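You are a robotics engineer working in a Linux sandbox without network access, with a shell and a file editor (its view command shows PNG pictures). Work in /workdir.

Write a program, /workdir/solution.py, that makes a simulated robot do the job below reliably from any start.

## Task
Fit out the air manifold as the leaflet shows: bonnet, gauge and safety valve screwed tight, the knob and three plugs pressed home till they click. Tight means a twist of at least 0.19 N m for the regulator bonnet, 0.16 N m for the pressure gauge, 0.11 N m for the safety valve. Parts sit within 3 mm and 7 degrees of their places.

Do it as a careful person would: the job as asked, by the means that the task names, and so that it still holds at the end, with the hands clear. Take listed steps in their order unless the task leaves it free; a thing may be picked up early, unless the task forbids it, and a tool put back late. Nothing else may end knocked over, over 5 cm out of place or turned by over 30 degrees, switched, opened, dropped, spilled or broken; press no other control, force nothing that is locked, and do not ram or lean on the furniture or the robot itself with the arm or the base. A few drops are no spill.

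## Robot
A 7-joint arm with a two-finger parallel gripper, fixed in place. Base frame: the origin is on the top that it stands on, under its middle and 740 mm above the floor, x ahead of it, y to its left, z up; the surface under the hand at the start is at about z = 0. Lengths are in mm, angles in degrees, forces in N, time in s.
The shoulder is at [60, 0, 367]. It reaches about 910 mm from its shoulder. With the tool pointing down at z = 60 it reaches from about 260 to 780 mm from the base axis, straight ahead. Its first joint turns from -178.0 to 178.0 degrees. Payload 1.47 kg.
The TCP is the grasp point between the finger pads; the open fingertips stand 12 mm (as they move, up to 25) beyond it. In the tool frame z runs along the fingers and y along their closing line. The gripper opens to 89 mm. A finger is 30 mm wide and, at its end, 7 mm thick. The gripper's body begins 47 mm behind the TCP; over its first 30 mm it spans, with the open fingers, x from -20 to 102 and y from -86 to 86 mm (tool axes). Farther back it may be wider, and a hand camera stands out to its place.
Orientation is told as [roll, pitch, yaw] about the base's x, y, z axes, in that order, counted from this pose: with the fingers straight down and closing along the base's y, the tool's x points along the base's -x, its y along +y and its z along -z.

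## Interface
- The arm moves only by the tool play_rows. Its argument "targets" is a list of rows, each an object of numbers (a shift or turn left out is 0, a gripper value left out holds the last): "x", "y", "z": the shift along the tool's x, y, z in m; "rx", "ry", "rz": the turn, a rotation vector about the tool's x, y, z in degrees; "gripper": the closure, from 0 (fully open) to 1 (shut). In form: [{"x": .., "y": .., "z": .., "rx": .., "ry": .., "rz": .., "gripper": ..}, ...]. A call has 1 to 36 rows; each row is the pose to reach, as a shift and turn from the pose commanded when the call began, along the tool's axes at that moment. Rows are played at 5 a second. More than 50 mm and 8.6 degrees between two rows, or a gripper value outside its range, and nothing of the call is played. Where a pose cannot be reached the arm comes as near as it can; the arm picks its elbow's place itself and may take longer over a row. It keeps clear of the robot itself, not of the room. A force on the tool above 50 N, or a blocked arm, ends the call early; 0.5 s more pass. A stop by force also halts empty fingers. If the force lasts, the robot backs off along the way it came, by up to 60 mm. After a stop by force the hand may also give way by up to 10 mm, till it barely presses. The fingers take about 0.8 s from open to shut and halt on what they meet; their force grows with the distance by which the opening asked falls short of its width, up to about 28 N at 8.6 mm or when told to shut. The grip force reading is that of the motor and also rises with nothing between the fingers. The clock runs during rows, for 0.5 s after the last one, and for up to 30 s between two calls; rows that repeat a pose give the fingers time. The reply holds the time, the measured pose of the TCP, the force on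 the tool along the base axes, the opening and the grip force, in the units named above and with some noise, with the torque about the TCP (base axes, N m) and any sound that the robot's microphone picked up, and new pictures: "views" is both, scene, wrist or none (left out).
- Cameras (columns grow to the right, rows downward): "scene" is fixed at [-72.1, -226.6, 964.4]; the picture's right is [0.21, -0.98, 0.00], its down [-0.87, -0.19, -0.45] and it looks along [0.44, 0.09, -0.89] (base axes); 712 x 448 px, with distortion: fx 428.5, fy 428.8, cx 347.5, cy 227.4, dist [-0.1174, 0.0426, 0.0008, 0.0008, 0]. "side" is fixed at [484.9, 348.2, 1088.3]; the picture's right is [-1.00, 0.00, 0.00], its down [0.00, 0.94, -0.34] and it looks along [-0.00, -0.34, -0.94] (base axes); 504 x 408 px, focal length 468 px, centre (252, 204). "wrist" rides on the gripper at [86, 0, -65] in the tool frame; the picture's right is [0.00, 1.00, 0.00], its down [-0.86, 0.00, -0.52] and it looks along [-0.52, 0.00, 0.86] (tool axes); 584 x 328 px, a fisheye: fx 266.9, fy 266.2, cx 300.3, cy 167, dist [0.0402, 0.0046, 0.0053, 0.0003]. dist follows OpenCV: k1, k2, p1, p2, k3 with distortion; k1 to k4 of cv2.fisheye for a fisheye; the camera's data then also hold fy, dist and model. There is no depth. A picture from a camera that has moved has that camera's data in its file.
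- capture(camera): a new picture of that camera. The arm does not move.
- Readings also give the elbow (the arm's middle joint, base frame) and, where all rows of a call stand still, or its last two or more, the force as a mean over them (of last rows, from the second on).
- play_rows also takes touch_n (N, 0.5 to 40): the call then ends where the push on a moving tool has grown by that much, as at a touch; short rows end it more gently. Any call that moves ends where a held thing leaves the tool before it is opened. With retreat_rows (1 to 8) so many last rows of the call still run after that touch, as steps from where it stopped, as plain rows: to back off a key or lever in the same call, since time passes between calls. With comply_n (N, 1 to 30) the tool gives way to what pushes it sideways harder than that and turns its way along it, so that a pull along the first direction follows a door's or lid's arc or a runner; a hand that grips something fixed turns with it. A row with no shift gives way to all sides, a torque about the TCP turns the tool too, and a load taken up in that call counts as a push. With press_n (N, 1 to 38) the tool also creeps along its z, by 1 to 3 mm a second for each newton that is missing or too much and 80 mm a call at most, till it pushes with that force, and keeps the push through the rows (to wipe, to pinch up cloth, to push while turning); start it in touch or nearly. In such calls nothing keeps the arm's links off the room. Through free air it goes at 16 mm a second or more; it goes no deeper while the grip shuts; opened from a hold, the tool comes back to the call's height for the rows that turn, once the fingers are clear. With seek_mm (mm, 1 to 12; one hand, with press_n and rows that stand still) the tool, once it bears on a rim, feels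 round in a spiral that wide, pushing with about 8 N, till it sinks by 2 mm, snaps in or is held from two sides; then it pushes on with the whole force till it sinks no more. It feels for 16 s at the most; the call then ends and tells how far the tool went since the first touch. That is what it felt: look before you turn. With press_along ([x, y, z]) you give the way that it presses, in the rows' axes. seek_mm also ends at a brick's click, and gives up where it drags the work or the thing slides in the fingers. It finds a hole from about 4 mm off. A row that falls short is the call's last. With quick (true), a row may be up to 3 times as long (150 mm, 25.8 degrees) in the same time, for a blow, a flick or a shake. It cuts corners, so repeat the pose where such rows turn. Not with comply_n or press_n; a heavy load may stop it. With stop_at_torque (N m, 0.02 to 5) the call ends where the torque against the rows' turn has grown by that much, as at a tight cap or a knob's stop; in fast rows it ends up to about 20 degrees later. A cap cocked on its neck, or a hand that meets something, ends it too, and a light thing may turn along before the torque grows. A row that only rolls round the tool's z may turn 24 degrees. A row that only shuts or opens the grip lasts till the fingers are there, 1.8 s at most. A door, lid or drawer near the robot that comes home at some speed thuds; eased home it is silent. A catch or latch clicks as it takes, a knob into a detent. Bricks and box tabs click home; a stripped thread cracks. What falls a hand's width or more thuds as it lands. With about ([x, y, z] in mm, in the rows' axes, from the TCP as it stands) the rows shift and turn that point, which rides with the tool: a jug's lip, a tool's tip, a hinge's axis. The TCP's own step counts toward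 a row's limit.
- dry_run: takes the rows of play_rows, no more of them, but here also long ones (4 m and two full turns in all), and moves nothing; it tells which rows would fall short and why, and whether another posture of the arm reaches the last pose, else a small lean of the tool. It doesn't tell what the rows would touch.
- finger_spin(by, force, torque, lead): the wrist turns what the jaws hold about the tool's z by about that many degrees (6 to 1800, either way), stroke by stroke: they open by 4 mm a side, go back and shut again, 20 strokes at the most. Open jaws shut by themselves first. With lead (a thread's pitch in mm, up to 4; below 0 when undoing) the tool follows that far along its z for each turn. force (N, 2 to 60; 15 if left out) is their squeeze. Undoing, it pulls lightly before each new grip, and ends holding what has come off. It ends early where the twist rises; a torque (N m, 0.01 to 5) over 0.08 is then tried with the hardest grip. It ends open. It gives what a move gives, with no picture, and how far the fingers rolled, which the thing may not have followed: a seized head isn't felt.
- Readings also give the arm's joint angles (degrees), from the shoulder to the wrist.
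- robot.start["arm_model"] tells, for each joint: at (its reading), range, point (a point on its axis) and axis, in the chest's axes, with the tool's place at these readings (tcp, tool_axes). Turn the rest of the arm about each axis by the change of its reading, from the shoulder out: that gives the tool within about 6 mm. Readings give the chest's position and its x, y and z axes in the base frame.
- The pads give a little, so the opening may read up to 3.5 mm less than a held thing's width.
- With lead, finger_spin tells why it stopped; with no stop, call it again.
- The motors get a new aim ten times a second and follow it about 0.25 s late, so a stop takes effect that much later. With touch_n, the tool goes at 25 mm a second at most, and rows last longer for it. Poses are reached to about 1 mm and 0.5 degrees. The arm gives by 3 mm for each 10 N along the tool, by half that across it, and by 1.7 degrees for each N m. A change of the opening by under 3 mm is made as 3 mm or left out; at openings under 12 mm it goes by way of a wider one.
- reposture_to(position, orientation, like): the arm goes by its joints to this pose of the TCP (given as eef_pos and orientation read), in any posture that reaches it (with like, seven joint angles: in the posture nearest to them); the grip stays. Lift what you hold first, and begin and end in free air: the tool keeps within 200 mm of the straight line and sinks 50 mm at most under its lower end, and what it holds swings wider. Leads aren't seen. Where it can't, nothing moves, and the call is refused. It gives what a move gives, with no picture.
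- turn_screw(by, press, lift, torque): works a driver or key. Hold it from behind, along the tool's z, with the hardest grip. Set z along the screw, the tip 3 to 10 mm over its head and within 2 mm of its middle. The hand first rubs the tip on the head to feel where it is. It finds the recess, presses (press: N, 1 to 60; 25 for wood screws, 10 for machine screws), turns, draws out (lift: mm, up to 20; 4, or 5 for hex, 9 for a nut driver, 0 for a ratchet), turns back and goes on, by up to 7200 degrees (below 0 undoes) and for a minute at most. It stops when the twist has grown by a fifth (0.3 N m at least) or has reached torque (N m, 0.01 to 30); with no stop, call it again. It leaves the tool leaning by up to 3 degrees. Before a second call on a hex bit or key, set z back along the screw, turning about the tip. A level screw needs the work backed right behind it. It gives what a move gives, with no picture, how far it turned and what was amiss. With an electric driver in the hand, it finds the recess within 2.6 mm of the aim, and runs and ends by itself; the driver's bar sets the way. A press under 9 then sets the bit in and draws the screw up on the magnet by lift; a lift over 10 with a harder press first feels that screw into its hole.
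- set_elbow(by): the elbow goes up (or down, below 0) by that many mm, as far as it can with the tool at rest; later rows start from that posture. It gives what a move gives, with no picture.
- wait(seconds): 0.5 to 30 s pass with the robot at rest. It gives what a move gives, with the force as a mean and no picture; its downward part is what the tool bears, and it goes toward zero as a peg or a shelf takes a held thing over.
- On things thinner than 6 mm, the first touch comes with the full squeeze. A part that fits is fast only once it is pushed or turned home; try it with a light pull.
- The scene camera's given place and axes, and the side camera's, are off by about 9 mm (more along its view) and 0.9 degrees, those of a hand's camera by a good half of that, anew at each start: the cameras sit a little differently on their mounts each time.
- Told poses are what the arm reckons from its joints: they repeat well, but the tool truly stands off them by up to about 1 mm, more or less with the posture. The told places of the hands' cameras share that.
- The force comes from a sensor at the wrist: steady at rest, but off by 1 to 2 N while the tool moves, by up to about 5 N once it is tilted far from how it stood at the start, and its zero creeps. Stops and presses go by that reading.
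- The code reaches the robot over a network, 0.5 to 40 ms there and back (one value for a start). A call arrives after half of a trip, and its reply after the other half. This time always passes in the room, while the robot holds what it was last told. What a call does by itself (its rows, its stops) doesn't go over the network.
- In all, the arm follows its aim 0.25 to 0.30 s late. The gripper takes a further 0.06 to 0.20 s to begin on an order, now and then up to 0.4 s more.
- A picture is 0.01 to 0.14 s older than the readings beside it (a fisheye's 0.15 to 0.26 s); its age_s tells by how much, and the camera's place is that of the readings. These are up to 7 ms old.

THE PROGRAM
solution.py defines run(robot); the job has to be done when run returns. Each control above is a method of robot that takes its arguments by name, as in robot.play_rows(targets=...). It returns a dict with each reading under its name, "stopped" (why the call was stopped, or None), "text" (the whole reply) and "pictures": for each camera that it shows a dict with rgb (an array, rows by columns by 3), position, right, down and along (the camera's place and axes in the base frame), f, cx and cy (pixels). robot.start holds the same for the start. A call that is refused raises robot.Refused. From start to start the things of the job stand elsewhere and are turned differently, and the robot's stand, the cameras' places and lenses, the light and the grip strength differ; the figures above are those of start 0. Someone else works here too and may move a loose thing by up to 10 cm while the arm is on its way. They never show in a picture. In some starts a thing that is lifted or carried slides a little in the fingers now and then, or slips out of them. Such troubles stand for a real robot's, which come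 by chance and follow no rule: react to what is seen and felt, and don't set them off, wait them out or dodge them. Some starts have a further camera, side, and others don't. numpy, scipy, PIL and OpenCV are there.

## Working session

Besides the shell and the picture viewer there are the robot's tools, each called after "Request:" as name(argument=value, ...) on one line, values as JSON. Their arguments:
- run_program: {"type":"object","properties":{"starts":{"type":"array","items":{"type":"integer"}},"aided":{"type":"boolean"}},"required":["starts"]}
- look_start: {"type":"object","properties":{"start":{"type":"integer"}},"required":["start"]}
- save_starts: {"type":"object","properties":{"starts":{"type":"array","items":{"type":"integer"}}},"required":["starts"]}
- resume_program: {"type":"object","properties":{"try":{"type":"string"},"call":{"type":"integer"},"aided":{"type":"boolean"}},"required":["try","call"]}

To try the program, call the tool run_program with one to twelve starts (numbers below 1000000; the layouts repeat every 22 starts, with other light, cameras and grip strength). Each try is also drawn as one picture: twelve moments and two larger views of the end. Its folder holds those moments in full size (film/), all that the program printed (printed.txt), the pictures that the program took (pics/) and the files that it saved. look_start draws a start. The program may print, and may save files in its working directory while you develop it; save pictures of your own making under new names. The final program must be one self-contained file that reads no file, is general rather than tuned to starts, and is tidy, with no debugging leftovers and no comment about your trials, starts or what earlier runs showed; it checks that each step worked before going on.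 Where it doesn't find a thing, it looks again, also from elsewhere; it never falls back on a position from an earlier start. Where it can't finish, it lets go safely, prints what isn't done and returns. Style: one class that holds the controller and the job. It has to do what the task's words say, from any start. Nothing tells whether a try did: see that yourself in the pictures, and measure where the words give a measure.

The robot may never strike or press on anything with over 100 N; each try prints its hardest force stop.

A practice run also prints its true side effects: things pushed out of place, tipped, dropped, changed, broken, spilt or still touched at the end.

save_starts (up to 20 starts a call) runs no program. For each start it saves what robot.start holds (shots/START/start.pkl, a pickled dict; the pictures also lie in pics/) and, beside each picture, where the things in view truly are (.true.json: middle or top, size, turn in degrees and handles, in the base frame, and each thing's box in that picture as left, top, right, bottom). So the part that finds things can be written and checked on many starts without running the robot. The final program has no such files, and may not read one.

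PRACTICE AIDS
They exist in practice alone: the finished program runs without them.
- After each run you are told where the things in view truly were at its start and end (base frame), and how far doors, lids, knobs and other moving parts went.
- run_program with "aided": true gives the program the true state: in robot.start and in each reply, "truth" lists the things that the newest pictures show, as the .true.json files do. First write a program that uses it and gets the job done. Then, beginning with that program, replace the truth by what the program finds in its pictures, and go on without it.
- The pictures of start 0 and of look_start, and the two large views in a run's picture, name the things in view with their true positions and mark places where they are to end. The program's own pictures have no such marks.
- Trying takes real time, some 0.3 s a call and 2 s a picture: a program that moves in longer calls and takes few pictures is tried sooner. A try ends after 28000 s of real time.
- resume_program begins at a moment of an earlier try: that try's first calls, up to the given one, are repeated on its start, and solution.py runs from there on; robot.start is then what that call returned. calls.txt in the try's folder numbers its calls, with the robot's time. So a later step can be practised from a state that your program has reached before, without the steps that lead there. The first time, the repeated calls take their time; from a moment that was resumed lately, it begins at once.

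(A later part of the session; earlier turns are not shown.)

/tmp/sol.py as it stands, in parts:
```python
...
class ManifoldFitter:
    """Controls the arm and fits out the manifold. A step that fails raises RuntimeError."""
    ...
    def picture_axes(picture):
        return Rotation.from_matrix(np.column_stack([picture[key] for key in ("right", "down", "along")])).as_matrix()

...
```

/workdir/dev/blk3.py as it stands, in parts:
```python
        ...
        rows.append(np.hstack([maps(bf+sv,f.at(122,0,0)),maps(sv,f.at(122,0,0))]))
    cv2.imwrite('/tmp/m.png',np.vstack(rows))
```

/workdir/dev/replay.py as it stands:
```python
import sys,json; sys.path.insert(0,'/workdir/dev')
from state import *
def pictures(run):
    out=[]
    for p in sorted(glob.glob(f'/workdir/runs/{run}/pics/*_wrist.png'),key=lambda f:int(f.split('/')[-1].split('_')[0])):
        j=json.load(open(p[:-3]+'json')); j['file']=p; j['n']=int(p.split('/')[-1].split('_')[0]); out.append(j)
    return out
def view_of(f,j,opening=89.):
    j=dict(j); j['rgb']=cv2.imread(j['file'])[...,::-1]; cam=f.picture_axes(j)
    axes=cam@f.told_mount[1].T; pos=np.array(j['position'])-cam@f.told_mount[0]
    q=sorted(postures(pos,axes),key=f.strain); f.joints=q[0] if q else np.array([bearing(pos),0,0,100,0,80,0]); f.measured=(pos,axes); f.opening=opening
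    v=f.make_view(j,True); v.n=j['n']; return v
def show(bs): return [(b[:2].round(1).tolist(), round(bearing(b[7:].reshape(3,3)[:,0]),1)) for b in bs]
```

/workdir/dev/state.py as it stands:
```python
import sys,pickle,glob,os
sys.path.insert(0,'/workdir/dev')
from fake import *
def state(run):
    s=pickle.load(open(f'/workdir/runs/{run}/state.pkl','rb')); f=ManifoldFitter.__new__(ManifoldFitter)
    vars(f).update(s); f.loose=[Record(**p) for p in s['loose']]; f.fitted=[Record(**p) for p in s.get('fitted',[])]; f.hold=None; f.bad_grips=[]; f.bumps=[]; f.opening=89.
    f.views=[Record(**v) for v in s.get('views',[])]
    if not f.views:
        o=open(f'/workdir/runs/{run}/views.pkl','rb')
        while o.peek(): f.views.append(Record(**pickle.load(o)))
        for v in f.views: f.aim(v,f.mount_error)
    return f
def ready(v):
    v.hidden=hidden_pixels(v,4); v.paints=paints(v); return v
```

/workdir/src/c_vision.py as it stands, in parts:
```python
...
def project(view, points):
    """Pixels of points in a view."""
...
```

Request:
run_program(starts=[1061,1065,1066,1067,1068,1069,1070,1071,1072,1073,1074,1075], aided=false)

```text
start 1061: the program ran to its end; ended at 1302 s after 863 calls; force stops 0; side effects: none; picture: runs/052_start1061/film.png
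truly, at the start (base frame, mm): valve poppet middle [390.0, 64.0, 18.0], turned -46.0 degrees; nylon piston middle [600.0, 340.0, 13.0], turned -164.0 degrees; coil spring middle [690.0, 362.0, 14.0], turned 41.0 degrees; spring seat middle [597.0, 96.0, 9.0], turned -164.0 degrees; regulator bonnet middle [518.0, 261.0, 21.0], turned -120.0 degrees; regulator knob middle [259.0, 205.0, 10.0], turned -72.0 degrees; pressure gauge middle [414.0, 381.0, 21.0], turned 158.0 degrees; safety valve middle [434.0, -29.0, 11.0], turned -71.0 degrees; blanking plug middle [327.0, 229.0, 9.0], turned -4.0 degrees; blanking plug middle [326.0, 6.0, 9.0], turned -161.0 degrees; blanking plug middle [227.0, -192.0, 9.0], turned 57.0 degrees; leaflet middle [667.0, -29.0, 133.0], turned -128.0 degrees; drilled block middle [578.0, 174.0, 9.0], turned -130.0 degrees; plug block middle [371.0, -40.0, 12.0], turned -134.0 degrees
truly, at the end (base frame, mm): valve poppet middle [449.0, 223.0, 40.0], turned -121.0 degrees; nylon piston middle [449.0, 222.0, 59.0], turned 152.0 degrees; coil spring middle [450.0, 223.0, 76.0], turned -139.0 degrees; spring seat middle [450.0, 223.0, 90.0], turned 146.0 degrees; regulator bonnet middle [449.0, 223.0, 76.0], turned 5.0 degrees; regulator knob middle [449.0, 223.0, 115.0], turned -154.0 degrees; pressure gauge middle [400.0, 173.0, 45.0], turned 74.0 degrees; safety valve middle [357.0, 131.0, 50.0], turned -39.0 degrees; blanking plug middle [325.0, 99.0, 65.0], turned -60.0 degrees; blanking plug middle [297.0, 71.0, 65.0], turned 120.0 degrees; blanking plug middle [269.0, 42.0, 65.0], turned 113.0 degrees; plug block middle [371.0, -40.0, 12.0], turned -134.0 degrees; drilled block middle [578.0, 174.0, 9.0], turned -130.0 degrees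; leaflet middle [667.0, -29.0, 133.0], turned -128.0 degrees
The bonnet is tight at 0.30 N m.
The knob is home, with a click.
The gauge is tight at 0.27 N m.
The valve is tight at 0.17 N m.
The plug is home, with a click.
The plug is home, with a click.
The plug is home, with a click.
Done: the manifold is fitted out.

start 1065: the program ran to its end; ended at 1168 s after 785 calls; force stops 0; side effects: none; picture: runs/052_start1065/film.png
truly, at the start (base frame, mm): valve poppet middle [416.0, 483.0, 18.0], turned 132.0 degrees; nylon piston middle [88.0, 463.0, 13.0], turned -55.0 degrees; coil spring middle [85.0, 397.0, 14.0], turned 76.0 degrees; spring seat middle [34.0, 713.0, 9.0], turned 38.0 degrees; regulator bonnet middle [131.0, 569.0, 21.0], turned -88.0 degrees; regulator knob middle [152.0, 212.0, 10.0], turned 54.0 degrees; pressure gauge middle [119.0, 675.0, 21.0], turned 117.0 degrees; safety valve middle [396.0, 429.0, 11.0], turned -107.0 degrees; blanking plug middle [260.0, 544.0, 9.0], turned -166.0 degrees; blanking plug middle [258.0, 393.0, 9.0], turned 40.0 degrees; blanking plug middle [144.0, 340.0, 9.0], turned 150.0 degrees; plug block middle [348.0, 316.0, 12.0], turned -92.0 degrees; leaflet middle [554.0, 533.0, 133.0], turned -94.0 degrees; drilled block middle [330.0, 600.0, 9.0], turned -90.0 degrees
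truly, at the end (base frame, mm): valve poppet middle [210.0, 575.0, 40.0], turned -3.0 degrees; nylon piston middle [210.0, 575.0, 59.0], turned -175.0 degrees; coil spring middle [210.0, 575.0, 76.0], turned 16.0 degrees; spring seat middle [210.0, 575.0, 90.0], turned 38.0 degrees; regulator bonnet middle [210.0, 575.0, 76.0], turned 110.0 degrees; regulator knob middle [210.0, 575.0, 115.0], turned 98.0 degrees; pressure gauge middle [210.0, 505.0, 45.0], turned 3.0 degrees; safety valve middle [210.0, 445.0, 50.0], turned -16.0 degrees; blanking plug middle [210.0, 400.0, 65.0], turned -29.0 degrees; blanking plug middle [210.0, 320.0, 65.0], turned 149.0 degrees; blanking plug middle [210.0, 360.0, 65.0], turned 171.0 degrees; plug block middle [348.0, 316.0, 12.0], turned -92.0 degrees; drilled block middle [330.0, 600.0, 9.0], turned -90.0 degrees; leaflet middle [554.0, 533.0, 133.0], turned -94.0 degrees
The bonnet is tight at 0.33 N m.
The knob is home, with a click.
The gauge is tight at 0.26 N m.
The valve is tight at 0.20 N m.
The plug is home, with a click.
The plug is home, with a click.
The plug is home, with a click.
Done: the manifold is fitted out.

start 1066: the program ran to its end; ended at 1312 s after 853 calls; force stops 0; side effects: none; picture: runs/052_start1066/film.png
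truly, at the start (base frame, mm): valve poppet middle [770.0, 173.0, 18.0], turned -24.0 degrees; nylon piston middle [303.0, 235.0, 13.0], turned -63.0 degrees; coil spring middle [534.0, 434.0, 14.0], turned 112.0 degrees; spring seat middle [676.0, 363.0, 9.0], turned -12.0 degrees; regulator bonnet middle [784.0, 309.0, 21.0], turned -15.0 degrees; regulator knob middle [352.0, 138.0, 10.0], turned -82.0 degrees; pressure gauge middle [461.0, 356.0, 21.0], turned -174.0 degrees; safety valve middle [610.0, 227.0, 11.0], turned 154.0 degrees; blanking plug middle [397.0, -153.0, 9.0], turned 27.0 degrees; blanking plug middle [172.0, -92.0, 9.0], turned -107.0 degrees; blanking plug middle [213.0, 43.0, 9.0], turned 164.0 degrees; drilled block middle [587.0, 120.0, 9.0], turned -135.0 degrees
truly, at the end (base frame, mm): valve poppet middle [484.0, 187.0, 40.0], turned 157.0 degrees; nylon piston middle [484.0, 187.0, 59.0], turned -138.0 degrees; coil spring middle [484.0, 188.0, 76.0], turned -69.0 degrees; spring seat middle [484.0, 188.0, 90.0], turned -132.0 degrees; regulator bonnet middle [484.0, 187.0, 76.0], turned -108.0 degrees; regulator knob middle [484.0, 187.0, 115.0], turned -171.0 degrees; pressure gauge middle [435.0, 138.0, 45.0], turned 104.0 degrees; safety valve middle [392.0, 95.0, 50.0], turned -71.0 degrees; blanking plug middle [332.0, 35.0, 65.0], turned 135.0 degrees; blanking plug middle [304.0, 7.0, 65.0], turned 100.0 degrees; blanking plug middle [361.0, 64.0, 65.0], turned -55.0 degrees; plug block middle [389.0, -78.0, 12.0], turned -135.0 degrees; drilled block middle [587.0, 120.0, 9.0], turned -135.0 degrees; leaflet middle [596.0, -185.0, 133.0], turned -138.0 degrees
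The bonnet is tight at 0.29 N m.
The knob is home, with a click.
The gauge is tight at 0.25 N m.
The valve is tight at 0.17 N m.
The plug is home, with a click.
The plug is home, with a click.
The plug is home, with a click.
Done: the manifold is fitted out.

start 1067: the program ran to its end; ended at 1200 s after 798 calls; force stops 0; side effects: none; picture: runs/052_start1067/film.png
truly, at the start (base frame, mm): valve poppet middle [687.0, -206.0, 18.0], turned -79.0 degrees; nylon piston middle [661.0, -58.0, 13.0], turned -51.0 degrees; coil spring middle [469.0, 50.0, 14.0], turned -20.0 degrees; spring seat middle [709.0, -69.0, 9.0], turned -94.0 degrees; regulator bonnet middle [725.0, -398.0, 21.0], turned 140.0 degrees; regulator knob middle [434.0, -54.0, 10.0], turned 12.0 degrees; pressure gauge middle [765.0, -225.0, 21.0], turned 41.0 degrees; safety valve middle [233.0, -281.0, 11.0], turned -155.0 degrees; blanking plug middle [148.0, -174.0, 9.0], turned -63.0 degrees; blanking plug middle [561.0, -344.0, 9.0], turned 142.0 degrees; blanking plug middle [180.0, -227.0, 9.0], turned 103.0 degrees; leaflet middle [431.0, -514.0, 133.0], turned 178.0 degrees; plug block middle [363.0, -295.0, 12.0], turned -168.0 degrees; drilled block middle [600.0, -280.0, 9.0], turned 180.0 degrees
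truly, at the end (base frame, mm): valve poppet middle [575.0, -160.0, 40.0], turned 176.0 degrees; nylon piston middle [576.0, -160.0, 59.0], turned 129.0 degrees; coil spring middle [576.0, -160.0, 76.0], turned -139.0 degrees; spring seat middle [576.0, -160.0, 90.0], turned -124.0 degrees; regulator bonnet middle [575.0, -160.0, 76.0], turned 170.0 degrees; regulator knob middle [575.0, -160.0, 115.0], turned -122.0 degrees; pressure gauge middle [505.0, -160.0, 45.0], turned -106.0 degrees; safety valve middle [445.0, -160.0, 50.0], turned 79.0 degrees; blanking plug middle [320.0, -160.0, 65.0], turned 76.0 degrees; blanking plug middle [400.0, -160.0, 65.0], turned -140.0 degrees; blanking plug middle [360.0, -160.0, 65.0], turned 93.0 degrees; plug block middle [363.0, -295.0, 12.0], turned -168.0 degrees; drilled block middle [600.0, -280.0, 9.0], turned 180.0 degrees; leaflet middle [431.0, -514.0, 133.0], turned 178.0 degrees
The bonnet is tight at 0.29 N m.
The knob is home, with a click.
The gauge is tight at 0.27 N m.
The valve is tight at 0.19 N m.
The plug is home, with a click.
The plug is home, with a click.
The plug is home, with a click.
Done: the manifold is fitted out.

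start 1068: the program ran to its end; ended at 1375 s after 898 calls; force stops 0; side effects: none; picture: runs/052_start1068/film.png
truly, at the start (base frame, mm): valve poppet middle [446.0, 413.0, 18.0], turned 71.0 degrees; nylon piston middle [687.0, 488.0, 13.0], turned -41.0 degrees; coil spring middle [788.0, 342.0, 14.0], turned 136.0 degrees; spring seat middle [362.0, 421.0, 9.0], turned 64.0 degrees; regulator bonnet middle [402.0, 500.0, 21.0], turned -85.0 degrees; regulator knob middle [175.0, 32.0, 10.0], turned -57.0 degrees; pressure gauge middle [608.0, 219.0, 21.0], turned -154.0 degrees; safety valve middle [441.0, 49.0, 11.0], turned -151.0 degrees; blanking plug middle [400.0, 383.0, 9.0], turned 136.0 degrees; blanking plug middle [276.0, 91.0, 9.0], turned 171.0 degrees; blanking plug middle [550.0, 308.0, 9.0], turned -21.0 degrees; plug block middle [444.0, 109.0, 12.0], turned -140.0 degrees
truly, at the end (base frame, mm): valve poppet middle [520.0, 364.0, 40.0], turned 146.0 degrees; nylon piston middle [520.0, 364.0, 59.0], turned -176.0 degrees; coil spring middle [520.0, 364.0, 76.0], turned -149.0 degrees; spring seat middle [521.0, 364.0, 90.0], turned -26.0 degrees; regulator bonnet middle [520.0, 364.0, 76.0], turned 127.0 degrees; regulator knob middle [520.0, 364.0, 115.0], turned -27.0 degrees; pressure gauge middle [470.0, 315.0, 45.0], turned -161.0 degrees; safety valve middle [428.0, 272.0, 50.0], turned -12.0 degrees; blanking plug middle [340.0, 184.0, 65.0], turned -91.0 degrees; blanking plug middle [368.0, 212.0, 65.0], turned 118.0 degrees; blanking plug middle [396.0, 240.0, 65.0], turned 86.0 degrees; plug block middle [444.0, 109.0, 12.0], turned -140.0 degrees; drilled block middle [617.0, 279.0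, 9.0], turned -136.0 degrees; leaflet middle [701.0, 59.0, 133.0], turned -138.0 degrees
The bonnet is tight at 0.30 N m.
The knob is home, with a click.
The gauge is tight at 0.27 N m.
The valve is tight at 0.17 N m.
Trying again: the plug is not seen where it was.
The plug is home, with a click.
The plug is home, with a click.
The plug is home, with a click.
Done: the manifold is fitted out.

start 1069: the program ran to its end; ended at 1190 s after 789 calls; force stops 0; side effects: none; picture: runs/052_start1069/film.png
truly, at the start (base frame, mm): valve poppet middle [706.0, -275.0, 18.0], turned -26.0 degrees; nylon piston middle [587.0, -149.0, 13.0], turned -2.0 degrees; coil spring middle [661.0, -214.0, 14.0], turned 92.0 degrees; spring seat middle [419.0, -120.0, 9.0], turned 0.0 degrees; regulator bonnet middle [811.0, -332.0, 21.0], turned -111.0 degrees; regulator knob middle [13.0, -208.0, 10.0], turned -146.0 degrees; pressure gauge middle [323.0, -111.0, 21.0], turned 32.0 degrees; safety valve middle [368.0, -288.0, 11.0], turned 103.0 degrees; blanking plug middle [164.0, -220.0, 9.0], turned -147.0 degrees; blanking plug middle [422.0, -388.0, 9.0], turned -131.0 degrees; blanking plug middle [214.0, -104.0, 9.0], turned -170.0 degrees; drilled block middle [550.0, -330.0, 9.0], turned 180.0 degrees; plug block middle [270.0, -330.0, 12.0], turned 180.0 degrees; leaflet middle [306.0, -530.0, 133.0], turned 179.0 degrees
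truly, at the end (base frame, mm): valve poppet middle [525.0, -210.0, 40.0], turned -131.0 degrees; nylon piston middle [525.0, -210.0, 59.0], turned -32.0 degrees; coil spring middle [526.0, -210.0, 76.0], turned -43.0 degrees; spring seat middle [526.0, -210.0, 90.0], turned -75.0 degrees; regulator bonnet middle [525.0, -210.0, 76.0], turned -32.0 degrees; regulator knob middle [525.0, -210.0, 115.0], turned -176.0 degrees; pressure gauge middle [455.0, -210.0, 45.0], turned 9.0 degrees; safety valve middle [395.0, -210.0, 50.0], turned 84.0 degrees; blanking plug middle [270.0, -210.0, 65.0], turned -121.0 degrees; blanking plug middle [350.0, -210.0, 65.0], turned -149.0 degrees; blanking plug middle [310.0, -210.0, 65.0], turned 64.0 degrees; plug block middle [270.0, -330.0, 12.0], turned 180.0 degrees; leaflet middle [306.0, -530.0, 133.0], turned 179.0 degrees; drilled block middle [550.0, -330.0, 9.0], turned 180.0 degrees
The bonnet is tight at 0.29 N m.
The knob is home, with a click.
The gauge is tight at 0.25 N m.
The valve is tight at 0.20 N m.
The plug is home, with a click.
The plug is home, with a click.
The plug is home, with a click.
Done: the manifold is fitted out.

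start 1070: the program ran to its end; ended at 1436 s after 945 calls; force stops 0; side effects: none; picture: runs/052_start1070/film.png
truly, at the start (base frame, mm): valve poppet middle [620.0, 380.0, 18.0], turned -103.0 degrees; nylon piston middle [677.0, 340.0, 13.0], turned -115.0 degrees; coil spring middle [680.0, 421.0, 14.0], turned 143.0 degrees; spring seat middle [592.0, 32.0, 9.0], turned 157.0 degrees; regulator bonnet middle [587.0, 453.0, 21.0], turned 85.0 degrees; regulator knob middle [350.0, 243.0, 10.0], turned -135.0 degrees; pressure gauge middle [553.0, 335.0, 21.0], turned 178.0 degrees; safety valve middle [561.0, -1.0, 11.0], turned -142.0 degrees; blanking plug middle [328.0, 47.0, 9.0], turned 56.0 degrees; blanking plug middle [499.0, -172.0, 9.0], turned -157.0 degrees; blanking plug middle [410.0, 32.0, 9.0], turned -25.0 degrees; plug block middle [495.0, 28.0, 12.0], turned -135.0 degrees; drilled block middle [693.0, 226.0, 9.0], turned -135.0 degrees
truly, at the end (base frame, mm): valve poppet middle [590.0, 294.0, 40.0], turned -163.0 degrees; nylon piston middle [591.0, 294.0, 59.0], turned 156.0 degrees; coil spring middle [591.0, 294.0, 76.0], turned -173.0 degrees; spring seat middle [591.0, 294.0, 90.0], turned -142.0 degrees; regulator bonnet middle [590.0, 293.0, 76.0], turned 19.0 degrees; regulator knob middle [590.0, 293.0, 115.0], turned 114.0 degrees; pressure gauge middle [541.0, 244.0, 45.0], turned -55.0 degrees; safety valve middle [499.0, 201.0, 50.0], turned 124.0 degrees; blanking plug middle [467.0, 170.0, 65.0], turned 104.0 degrees; blanking plug middle [410.0, 113.0, 65.0], turned 160.0 degrees; blanking plug middle [439.0, 141.0, 65.0], turned 168.0 degrees; plug block middle [495.0, 28.0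, 12.0], turned -135.0 degrees; drilled block middle [693.0, 226.0, 9.0], turned -135.0 degrees; leaflet middle [767.0, -6.0, 133.0], turned -139.0 degrees
The bonnet is tight at 0.29 N m.
The knob is home, with a click.
The gauge is tight at 0.24 N m.
Trying again: stopped in row 5: the held thing left the tool; the commanded pose is now the measured one.
The valve is tight at 0.17 N m.
The plug is home, with a click.
The plug is home, with a click.
Trying again: the held thing left the tool; the commanded pose is now the measured one.
Trying again: the plug was not in its place.
The plug is home, with a click.
Done: the manifold is fitted out.

start 1071: the program ran to its end; ended at 1218 s after 807 calls; force stops 0; side effects: none; picture: runs/052_start1071/film.png
truly, at the start (base frame, mm): valve poppet middle [495.0, 229.0, 18.0], turned -77.0 degrees; nylon piston middle [518.0, 270.0, 13.0], turned 120.0 degrees; coil spring middle [561.0, 352.0, 14.0], turned 126.0 degrees; spring seat middle [473.0, 335.0, 9.0], turned -8.0 degrees; regulator bonnet middle [728.0, 345.0, 21.0], turned -106.0 degrees; regulator knob middle [189.0, 32.0, 10.0], turned 14.0 degrees; pressure gauge middle [382.0, 14.0, 21.0], turned 137.0 degrees; safety valve middle [487.0, 125.0, 11.0], turned 29.0 degrees; blanking plug middle [547.0, 3.0, 9.0], turned -29.0 degrees; blanking plug middle [296.0, -85.0, 9.0], turned 54.0 degrees; blanking plug middle [372.0, -174.0, 9.0], turned 99.0 degrees; drilled block middle [552.0, 85.0, 9.0], turned -135.0 degrees
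truly, at the end (base frame, mm): valve poppet middle [449.0, 152.0, 40.0], turned -166.0 degrees; nylon piston middle [449.0, 152.0, 59.0], turned -29.0 degrees; coil spring middle [449.0, 152.0, 76.0], turned 6.0 degrees; regulator bonnet middle [449.0, 152.0, 76.0], turned 65.0 degrees; regulator knob middle [449.0, 152.0, 115.0], turned -151.0 degrees; pressure gauge middle [400.0, 102.0, 45.0], turned 84.0 degrees; safety valve middle [357.0, 60.0, 50.0], turned 85.0 degrees; blanking plug middle [269.0, -28.0, 65.0], turned -10.0 degrees; blanking plug middle [325.0, 28.0, 65.0], turned 89.0 degrees; blanking plug middle [297.0, 0.0, 65.0], turned -69.0 degrees; plug block middle [354.0, -113.0, 12.0], turned -135.0 degrees; leaflet middle [583.0, -166.0, 133.0], turned -134.0 degrees; drilled block middle [552.0, 85.0, 9.0], turned -135.0 degrees
The bonnet is tight at 0.33 N m.
The knob is home, with a click.
The gauge is tight at 0.25 N m.
The valve is tight at 0.20 N m.
The plug is home, with a click.
The plug is home, with a click.
The plug is home, with a click.
Done: the manifold is fitted out.

start 1072: the program ran to its end; ended at 1417 s after 930 calls; force stops 0; side effects: none; picture: runs/052_start1072/film.png
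truly, at the start (base frame, mm): valve poppet middle [724.0, 328.0, 18.0], turned 87.0 degrees; nylon piston middle [561.0, 565.0, 13.0], turned -109.0 degrees; coil spring middle [560.0, 397.0, 14.0], turned -106.0 degrees; spring seat middle [340.0, 166.0, 9.0], turned 76.0 degrees; regulator bonnet middle [280.0, 431.0, 21.0], turned 28.0 degrees; regulator knob middle [437.0, 279.0, 10.0], turned -63.0 degrees; pressure gauge middle [453.0, 540.0, 21.0], turned 132.0 degrees; safety valve middle [390.0, 365.0, 11.0], turned 38.0 degrees; blanking plug middle [361.0, 212.0, 9.0], turned 6.0 degrees; blanking plug middle [229.0, 99.0, 9.0], turned -120.0 degrees; blanking plug middle [361.0, 9.0, 9.0], turned 122.0 degrees
truly, at the end (base frame, mm): valve poppet middle [484.0, 399.0, 40.0], turned -32.0 degrees; nylon piston middle [485.0, 400.0, 59.0], turned 116.0 degrees; coil spring middle [485.0, 400.0, 76.0], turned 179.0 degrees; spring seat middle [485.0, 400.0, 90.0], turned 45.0 degrees; regulator bonnet middle [484.0, 399.0, 76.0], turned 18.0 degrees; regulator knob middle [484.0, 399.0, 115.0], turned 162.0 degrees; pressure gauge middle [435.0, 350.0, 45.0], turned 126.0 degrees; safety valve middle [393.0, 308.0, 50.0], turned -62.0 degrees; blanking plug middle [361.0, 276.0, 65.0], turned -142.0 degrees; blanking plug middle [332.0, 247.0, 65.0], turned -31.0 degrees; blanking plug middle [304.0, 219.0, 65.0], turned 120.0 degrees; plug block middle [389.0, 134.0, 12.0], turned -135.0 degrees; drilled block middle [587.0, 332.0, 9.0], turned -135.0 degrees; leaflet middle [637.0, 53.0, 133.0], turned -140.0 degrees
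Trying again: no grip fitted the plug where it lay.
The bonnet is tight at 0.30 N m.
The knob is home, with a click.
The gauge is tight at 0.25 N m.
The valve is tight at 0.18 N m.
The plug is home, with a click.
The plug is home, with a click.
The plug is home, with a click.
Done: the manifold is fitted out.

start 1073: the program ran to its end; ended at 1280 s after 848 calls; force stops 0; side effects: none; picture: runs/052_start1073/film.png
truly, at the start (base frame, mm): valve poppet middle [264.0, 235.0, 18.0], turned 98.0 degrees; nylon piston middle [345.0, 603.0, 13.0], turned -32.0 degrees; coil spring middle [126.0, 413.0, 14.0], turned 91.0 degrees; spring seat middle [237.0, 567.0, 9.0], turned -52.0 degrees; regulator bonnet middle [226.0, 761.0, 21.0], turned 135.0 degrees; regulator knob middle [154.0, -73.0, 10.0], turned -132.0 degrees; pressure gauge middle [265.0, 396.0, 21.0], turned -166.0 degrees; safety valve middle [268.0, 52.0, 11.0], turned -96.0 degrees; blanking plug middle [322.0, -44.0, 9.0], turned -121.0 degrees; blanking plug middle [137.0, 232.0, 9.0], turned -129.0 degrees; blanking plug middle [391.0, 161.0, 9.0], turned -18.0 degrees; plug block middle [330.0, 170.0, 12.0], turned -90.0 degrees; leaflet middle [545.0, 348.0, 133.0], turned -86.0 degrees; drilled block middle [330.0, 450.0, 9.0], turned -90.0 degrees
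truly, at the end (base frame, mm): valve poppet middle [210.0, 425.0, 40.0], turned 98.0 degrees; nylon piston middle [210.0, 426.0, 59.0], turned -137.0 degrees; coil spring middle [210.0, 426.0, 76.0], turned 16.0 degrees; spring seat middle [210.0, 426.0, 90.0], turned -52.0 degrees; regulator bonnet middle [210.0, 425.0, 76.0], turned 140.0 degrees; regulator knob middle [210.0, 425.0, 115.0], turned 63.0 degrees; pressure gauge middle [210.0, 355.0, 45.0], turned -98.0 degrees; safety valve middle [210.0, 295.0, 50.0], turned 165.0 degrees; blanking plug middle [210.0, 250.0, 65.0], turned 45.0 degrees; blanking plug middle [210.0, 170.0, 65.0], turned 32.0 degrees; blanking plug middle [210.0, 210.0, 65.0], turned 153.0 degrees; plug block middle [330.0, 170.0, 12.0], turned -90.0 degrees; drilled block middle [330.0, 450.0, 9.0], turned -90.0 degrees; leaflet middle [545.0, 348.0, 133.0], turned -86.0 degrees
The bonnet is tight at 0.32 N m.
The knob is home, with a click.
The gauge is tight at 0.25 N m.
The valve is tight at 0.17 N m.
Trying again: the fingers closed on 0.0 mm, which is not the plug.
The plug is home, with a click.
The plug is home, with a click.
The plug is home, with a click.
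Done: the manifold is fitted out.

start 1074: the program ran to its end; ended at 1256 s after 818 calls; force stops 0; side effects: none; picture: runs/052_start1074/film.png
truly, at the start (base frame, mm): valve poppet middle [523.0, 175.0, 18.0], turned -105.0 degrees; nylon piston middle [524.0, 537.0, 13.0], turned 32.0 degrees; coil spring middle [683.0, 342.0, 14.0], turned 12.0 degrees; spring seat middle [722.0, 474.0, 9.0], turned 8.0 degrees; regulator bonnet middle [385.0, 511.0, 21.0], turned 119.0 degrees; regulator knob middle [204.0, 229.0, 10.0], turned 11.0 degrees; pressure gauge middle [572.0, 385.0, 21.0], turned -119.0 degrees; safety valve middle [297.0, 10.0, 11.0], turned -117.0 degrees; blanking plug middle [277.0, 122.0, 9.0], turned -133.0 degrees; blanking plug middle [310.0, 286.0, 9.0], turned -115.0 degrees; blanking plug middle [321.0, 399.0, 9.0], turned -173.0 degrees; leaflet middle [648.0, 89.0, 133.0], turned -138.0 degrees; plug block middle [389.0, 134.0, 12.0], turned -135.0 degrees; drilled block middle [587.0, 332.0, 9.0], turned -135.0 degrees
truly, at the end (base frame, mm): valve poppet middle [484.0, 399.0, 40.0], turned 165.0 degrees; nylon piston middle [485.0, 399.0, 59.0], turned 2.0 degrees; coil spring middle [484.0, 399.0, 76.0], turned -62.0 degrees; spring seat middle [485.0, 399.0, 90.0], turned -112.0 degrees; regulator bonnet middle [484.0, 399.0, 76.0], turned 137.0 degrees; regulator knob middle [484.0, 399.0, 115.0], turned -105.0 degrees; pressure gauge middle [435.0, 350.0, 45.0], turned -54.0 degrees; safety valve middle [393.0, 308.0, 50.0], turned 120.0 degrees; blanking plug middle [332.0, 247.0, 65.0], turned -30.0 degrees; blanking plug middle [304.0, 219.0, 65.0], turned -120.0 degrees; blanking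 plug middle [361.0, 276.0, 65.0], turned -74.0 degrees; plug block middle [389.0, 134.0, 12.0], turned -135.0 degrees; drilled block middle [587.0, 332.0, 9.0], turned -135.0 degrees; leaflet middle [648.0, 89.0, 133.0], turned -138.0 degrees
The bonnet is tight at 0.29 N m.
The knob is home, with a click.
The gauge is tight at 0.26 N m.
The valve is tight at 0.17 N m.
The plug is home, with a click.
The plug is home, with a click.
The plug is home, with a click.
Done: the manifold is fitted out.

start 1075: the program ran to its end; ended at 1279 s after 818 calls; force stops 0; side effects: none; picture: runs/052_start1075/film.png
truly, at the start (base frame, mm): valve poppet middle [513.0, 480.0, 18.0], turned 176.0 degrees; nylon piston middle [540.0, 559.0, 13.0], turned 111.0 degrees; coil spring middle [736.0, 369.0, 14.0], turned -164.0 degrees; spring seat middle [753.0, 422.0, 9.0], turned 29.0 degrees; regulator bonnet middle [396.0, 495.0, 21.0], turned 153.0 degrees; regulator knob middle [335.0, 387.0, 10.0], turned -95.0 degrees; pressure gauge middle [457.0, 380.0, 21.0], turned -98.0 degrees; safety valve middle [479.0, 147.0, 11.0], turned -151.0 degrees; blanking plug middle [308.0, -30.0, 9.0], turned -96.0 degrees; blanking plug middle [492.0, 222.0, 9.0], turned -53.0 degrees; blanking plug middle [344.0, 313.0, 9.0], turned 153.0 degrees
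truly, at the end (base frame, mm): valve poppet middle [520.0, 365.0, 40.0], turned 119.0 degrees; nylon piston middle [520.0, 364.0, 59.0], turned -40.0 degrees; coil spring middle [520.0, 364.0, 76.0], turned -135.0 degrees; spring seat middle [520.0, 364.0, 90.0], turned -122.0 degrees; regulator bonnet middle [520.0, 364.0, 76.0], turned 83.0 degrees; regulator knob middle [520.0, 364.0, 115.0], turned 100.0 degrees; pressure gauge middle [470.0, 315.0, 45.0], turned 147.0 degrees; safety valve middle [428.0, 272.0, 50.0], turned -40.0 degrees; blanking plug middle [339.0, 184.0, 65.0], turned -45.0 degrees; blanking plug middle [368.0, 212.0, 65.0], turned 122.0 degrees; blanking plug middle [396.0, 241.0, 65.0], turned 88.0 degrees; plug block middle [384.0, 112.0, 12.0], turned -133.0 degrees; drilled block middle [622.0, 297.0, 9.0], turned -135.0 degrees; leaflet middle [710.0, 99.0, 133.0], turned -133.0 degrees
The bonnet is tight at 0.33 N m.
The knob is home, with a click.
The gauge is tight at 0.30 N m.
The valve is tight at 0.19 N m.
The plug is home, with a click.
The plug is home, with a click.
The plug is home, with a click.
Done: the manifold is fitted out.
```

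View /workdir/runs/052_start1071/film.png

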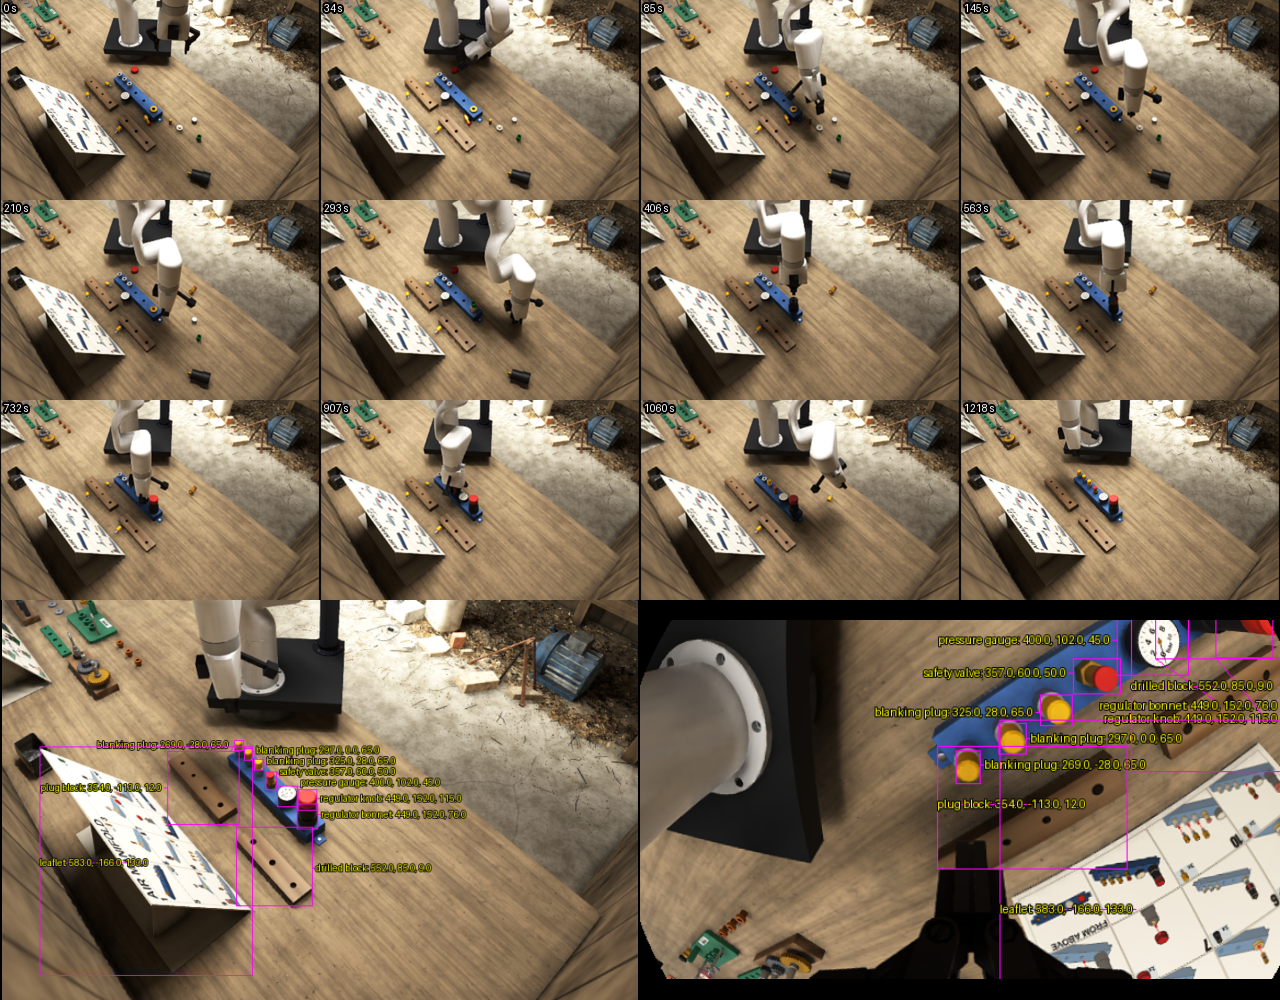

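```bash
cd /workdir; grep -n capture runs/052_start1071/calls.txt | cut -d: -f2 | tr '\n' ';'; echo; python3 - <<'E'
import sys; sys.path.insert(0,'dev')
from replay import *
P=pictures('052_start1071'); ims=[]
for j in P[19:46]:
    cam=ManifoldFitter.picture_axes(j)
    v=Record(origin=np.array(j['position']),axes=cam,focal=np.array([j['f'],j['fy']]),centre=np.array([j['cx'],j['cy']]),dist=j['dist'],fisheye=True)
    c=np.array([449,152,75.]); px=project(v,c); z=1.6*np.linalg.norm(c-v.origin)/j['f']
    im=cv2.warpAffine(cv2.imread(j['file']),np.c_[np.eye(2)*z,110-px*z],(220,220),flags=cv2.INTER_CUBIC)
    cv2.putText(im,str(j['n']),(4,16),0,.6,(0,255,255),2); ims.append(im)
cv2.imwrite('/tmp/m.png',np.vstack([np.hstack(ims[i:i+7]+[ims[0]*0]*(7-len(ims[i:i+7]))) for i in range(0,len(ims),7)]))
E
```

```text
5 5.5 s capture;8 9.1 s capture;11 11.8 s capture;14 14.6 s capture;17 18.6 s capture;21 23.9 s capture;25 28.5 s capture;30 33.8 s capture;34 38.0 s capture;37 41.2 s capture;40 45.1 s capture;43 51.2 s capture;46 54.4 s capture;49 56.9 s capture;52 59.2 s capture;56 63.9 s capture;59 66.4 s capture;62 80.8 s capture;66 87.8 s capture;72 98.3 s capture;87 124.3 s capture;90 129.9 s capture;95 137.1 s capture;115 168.9 s capture;119 175.4 s capture;122 181.3 s capture;126 189.8 s capture;130 199.6 s capture;151 232.2 s capture;154 236.1 s capture;158 243.5 s capture;178 273.8 s capture;181 278.1 s capture;185 286.6 s capture;206 317.7 s capture;209 321.4 s capture;214 330.4 s capture;230 356.2 s capture;233 359.6 s capture;238 367.2 s capture;307 484.3 s capture;310 487.5 s capture;315 497.3 s capture;330 520.4 s capture;333 524.4 s capture;338 530.9 s capture;364 570.3 s capture;367 573.9 s capture;371 581.7 s capture;506 770.6 s capture;510 776.2 s capture;516 788.6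 s capture;639 957.5 s capture;643 961.7 s capture;649 971.1 s capture;678 1015.3 s capture;682 1019.2 s capture;687 1026.4 s capture;703 1049.6 s capture;706 1053.7 s capture;714 1067.8 s capture;743 1111.9 s capture;746 1115.5 s capture;752 1127.3 s capture;768 1154.5 s capture;772 1159.9 s capture;778 1170.3 s capture;
```

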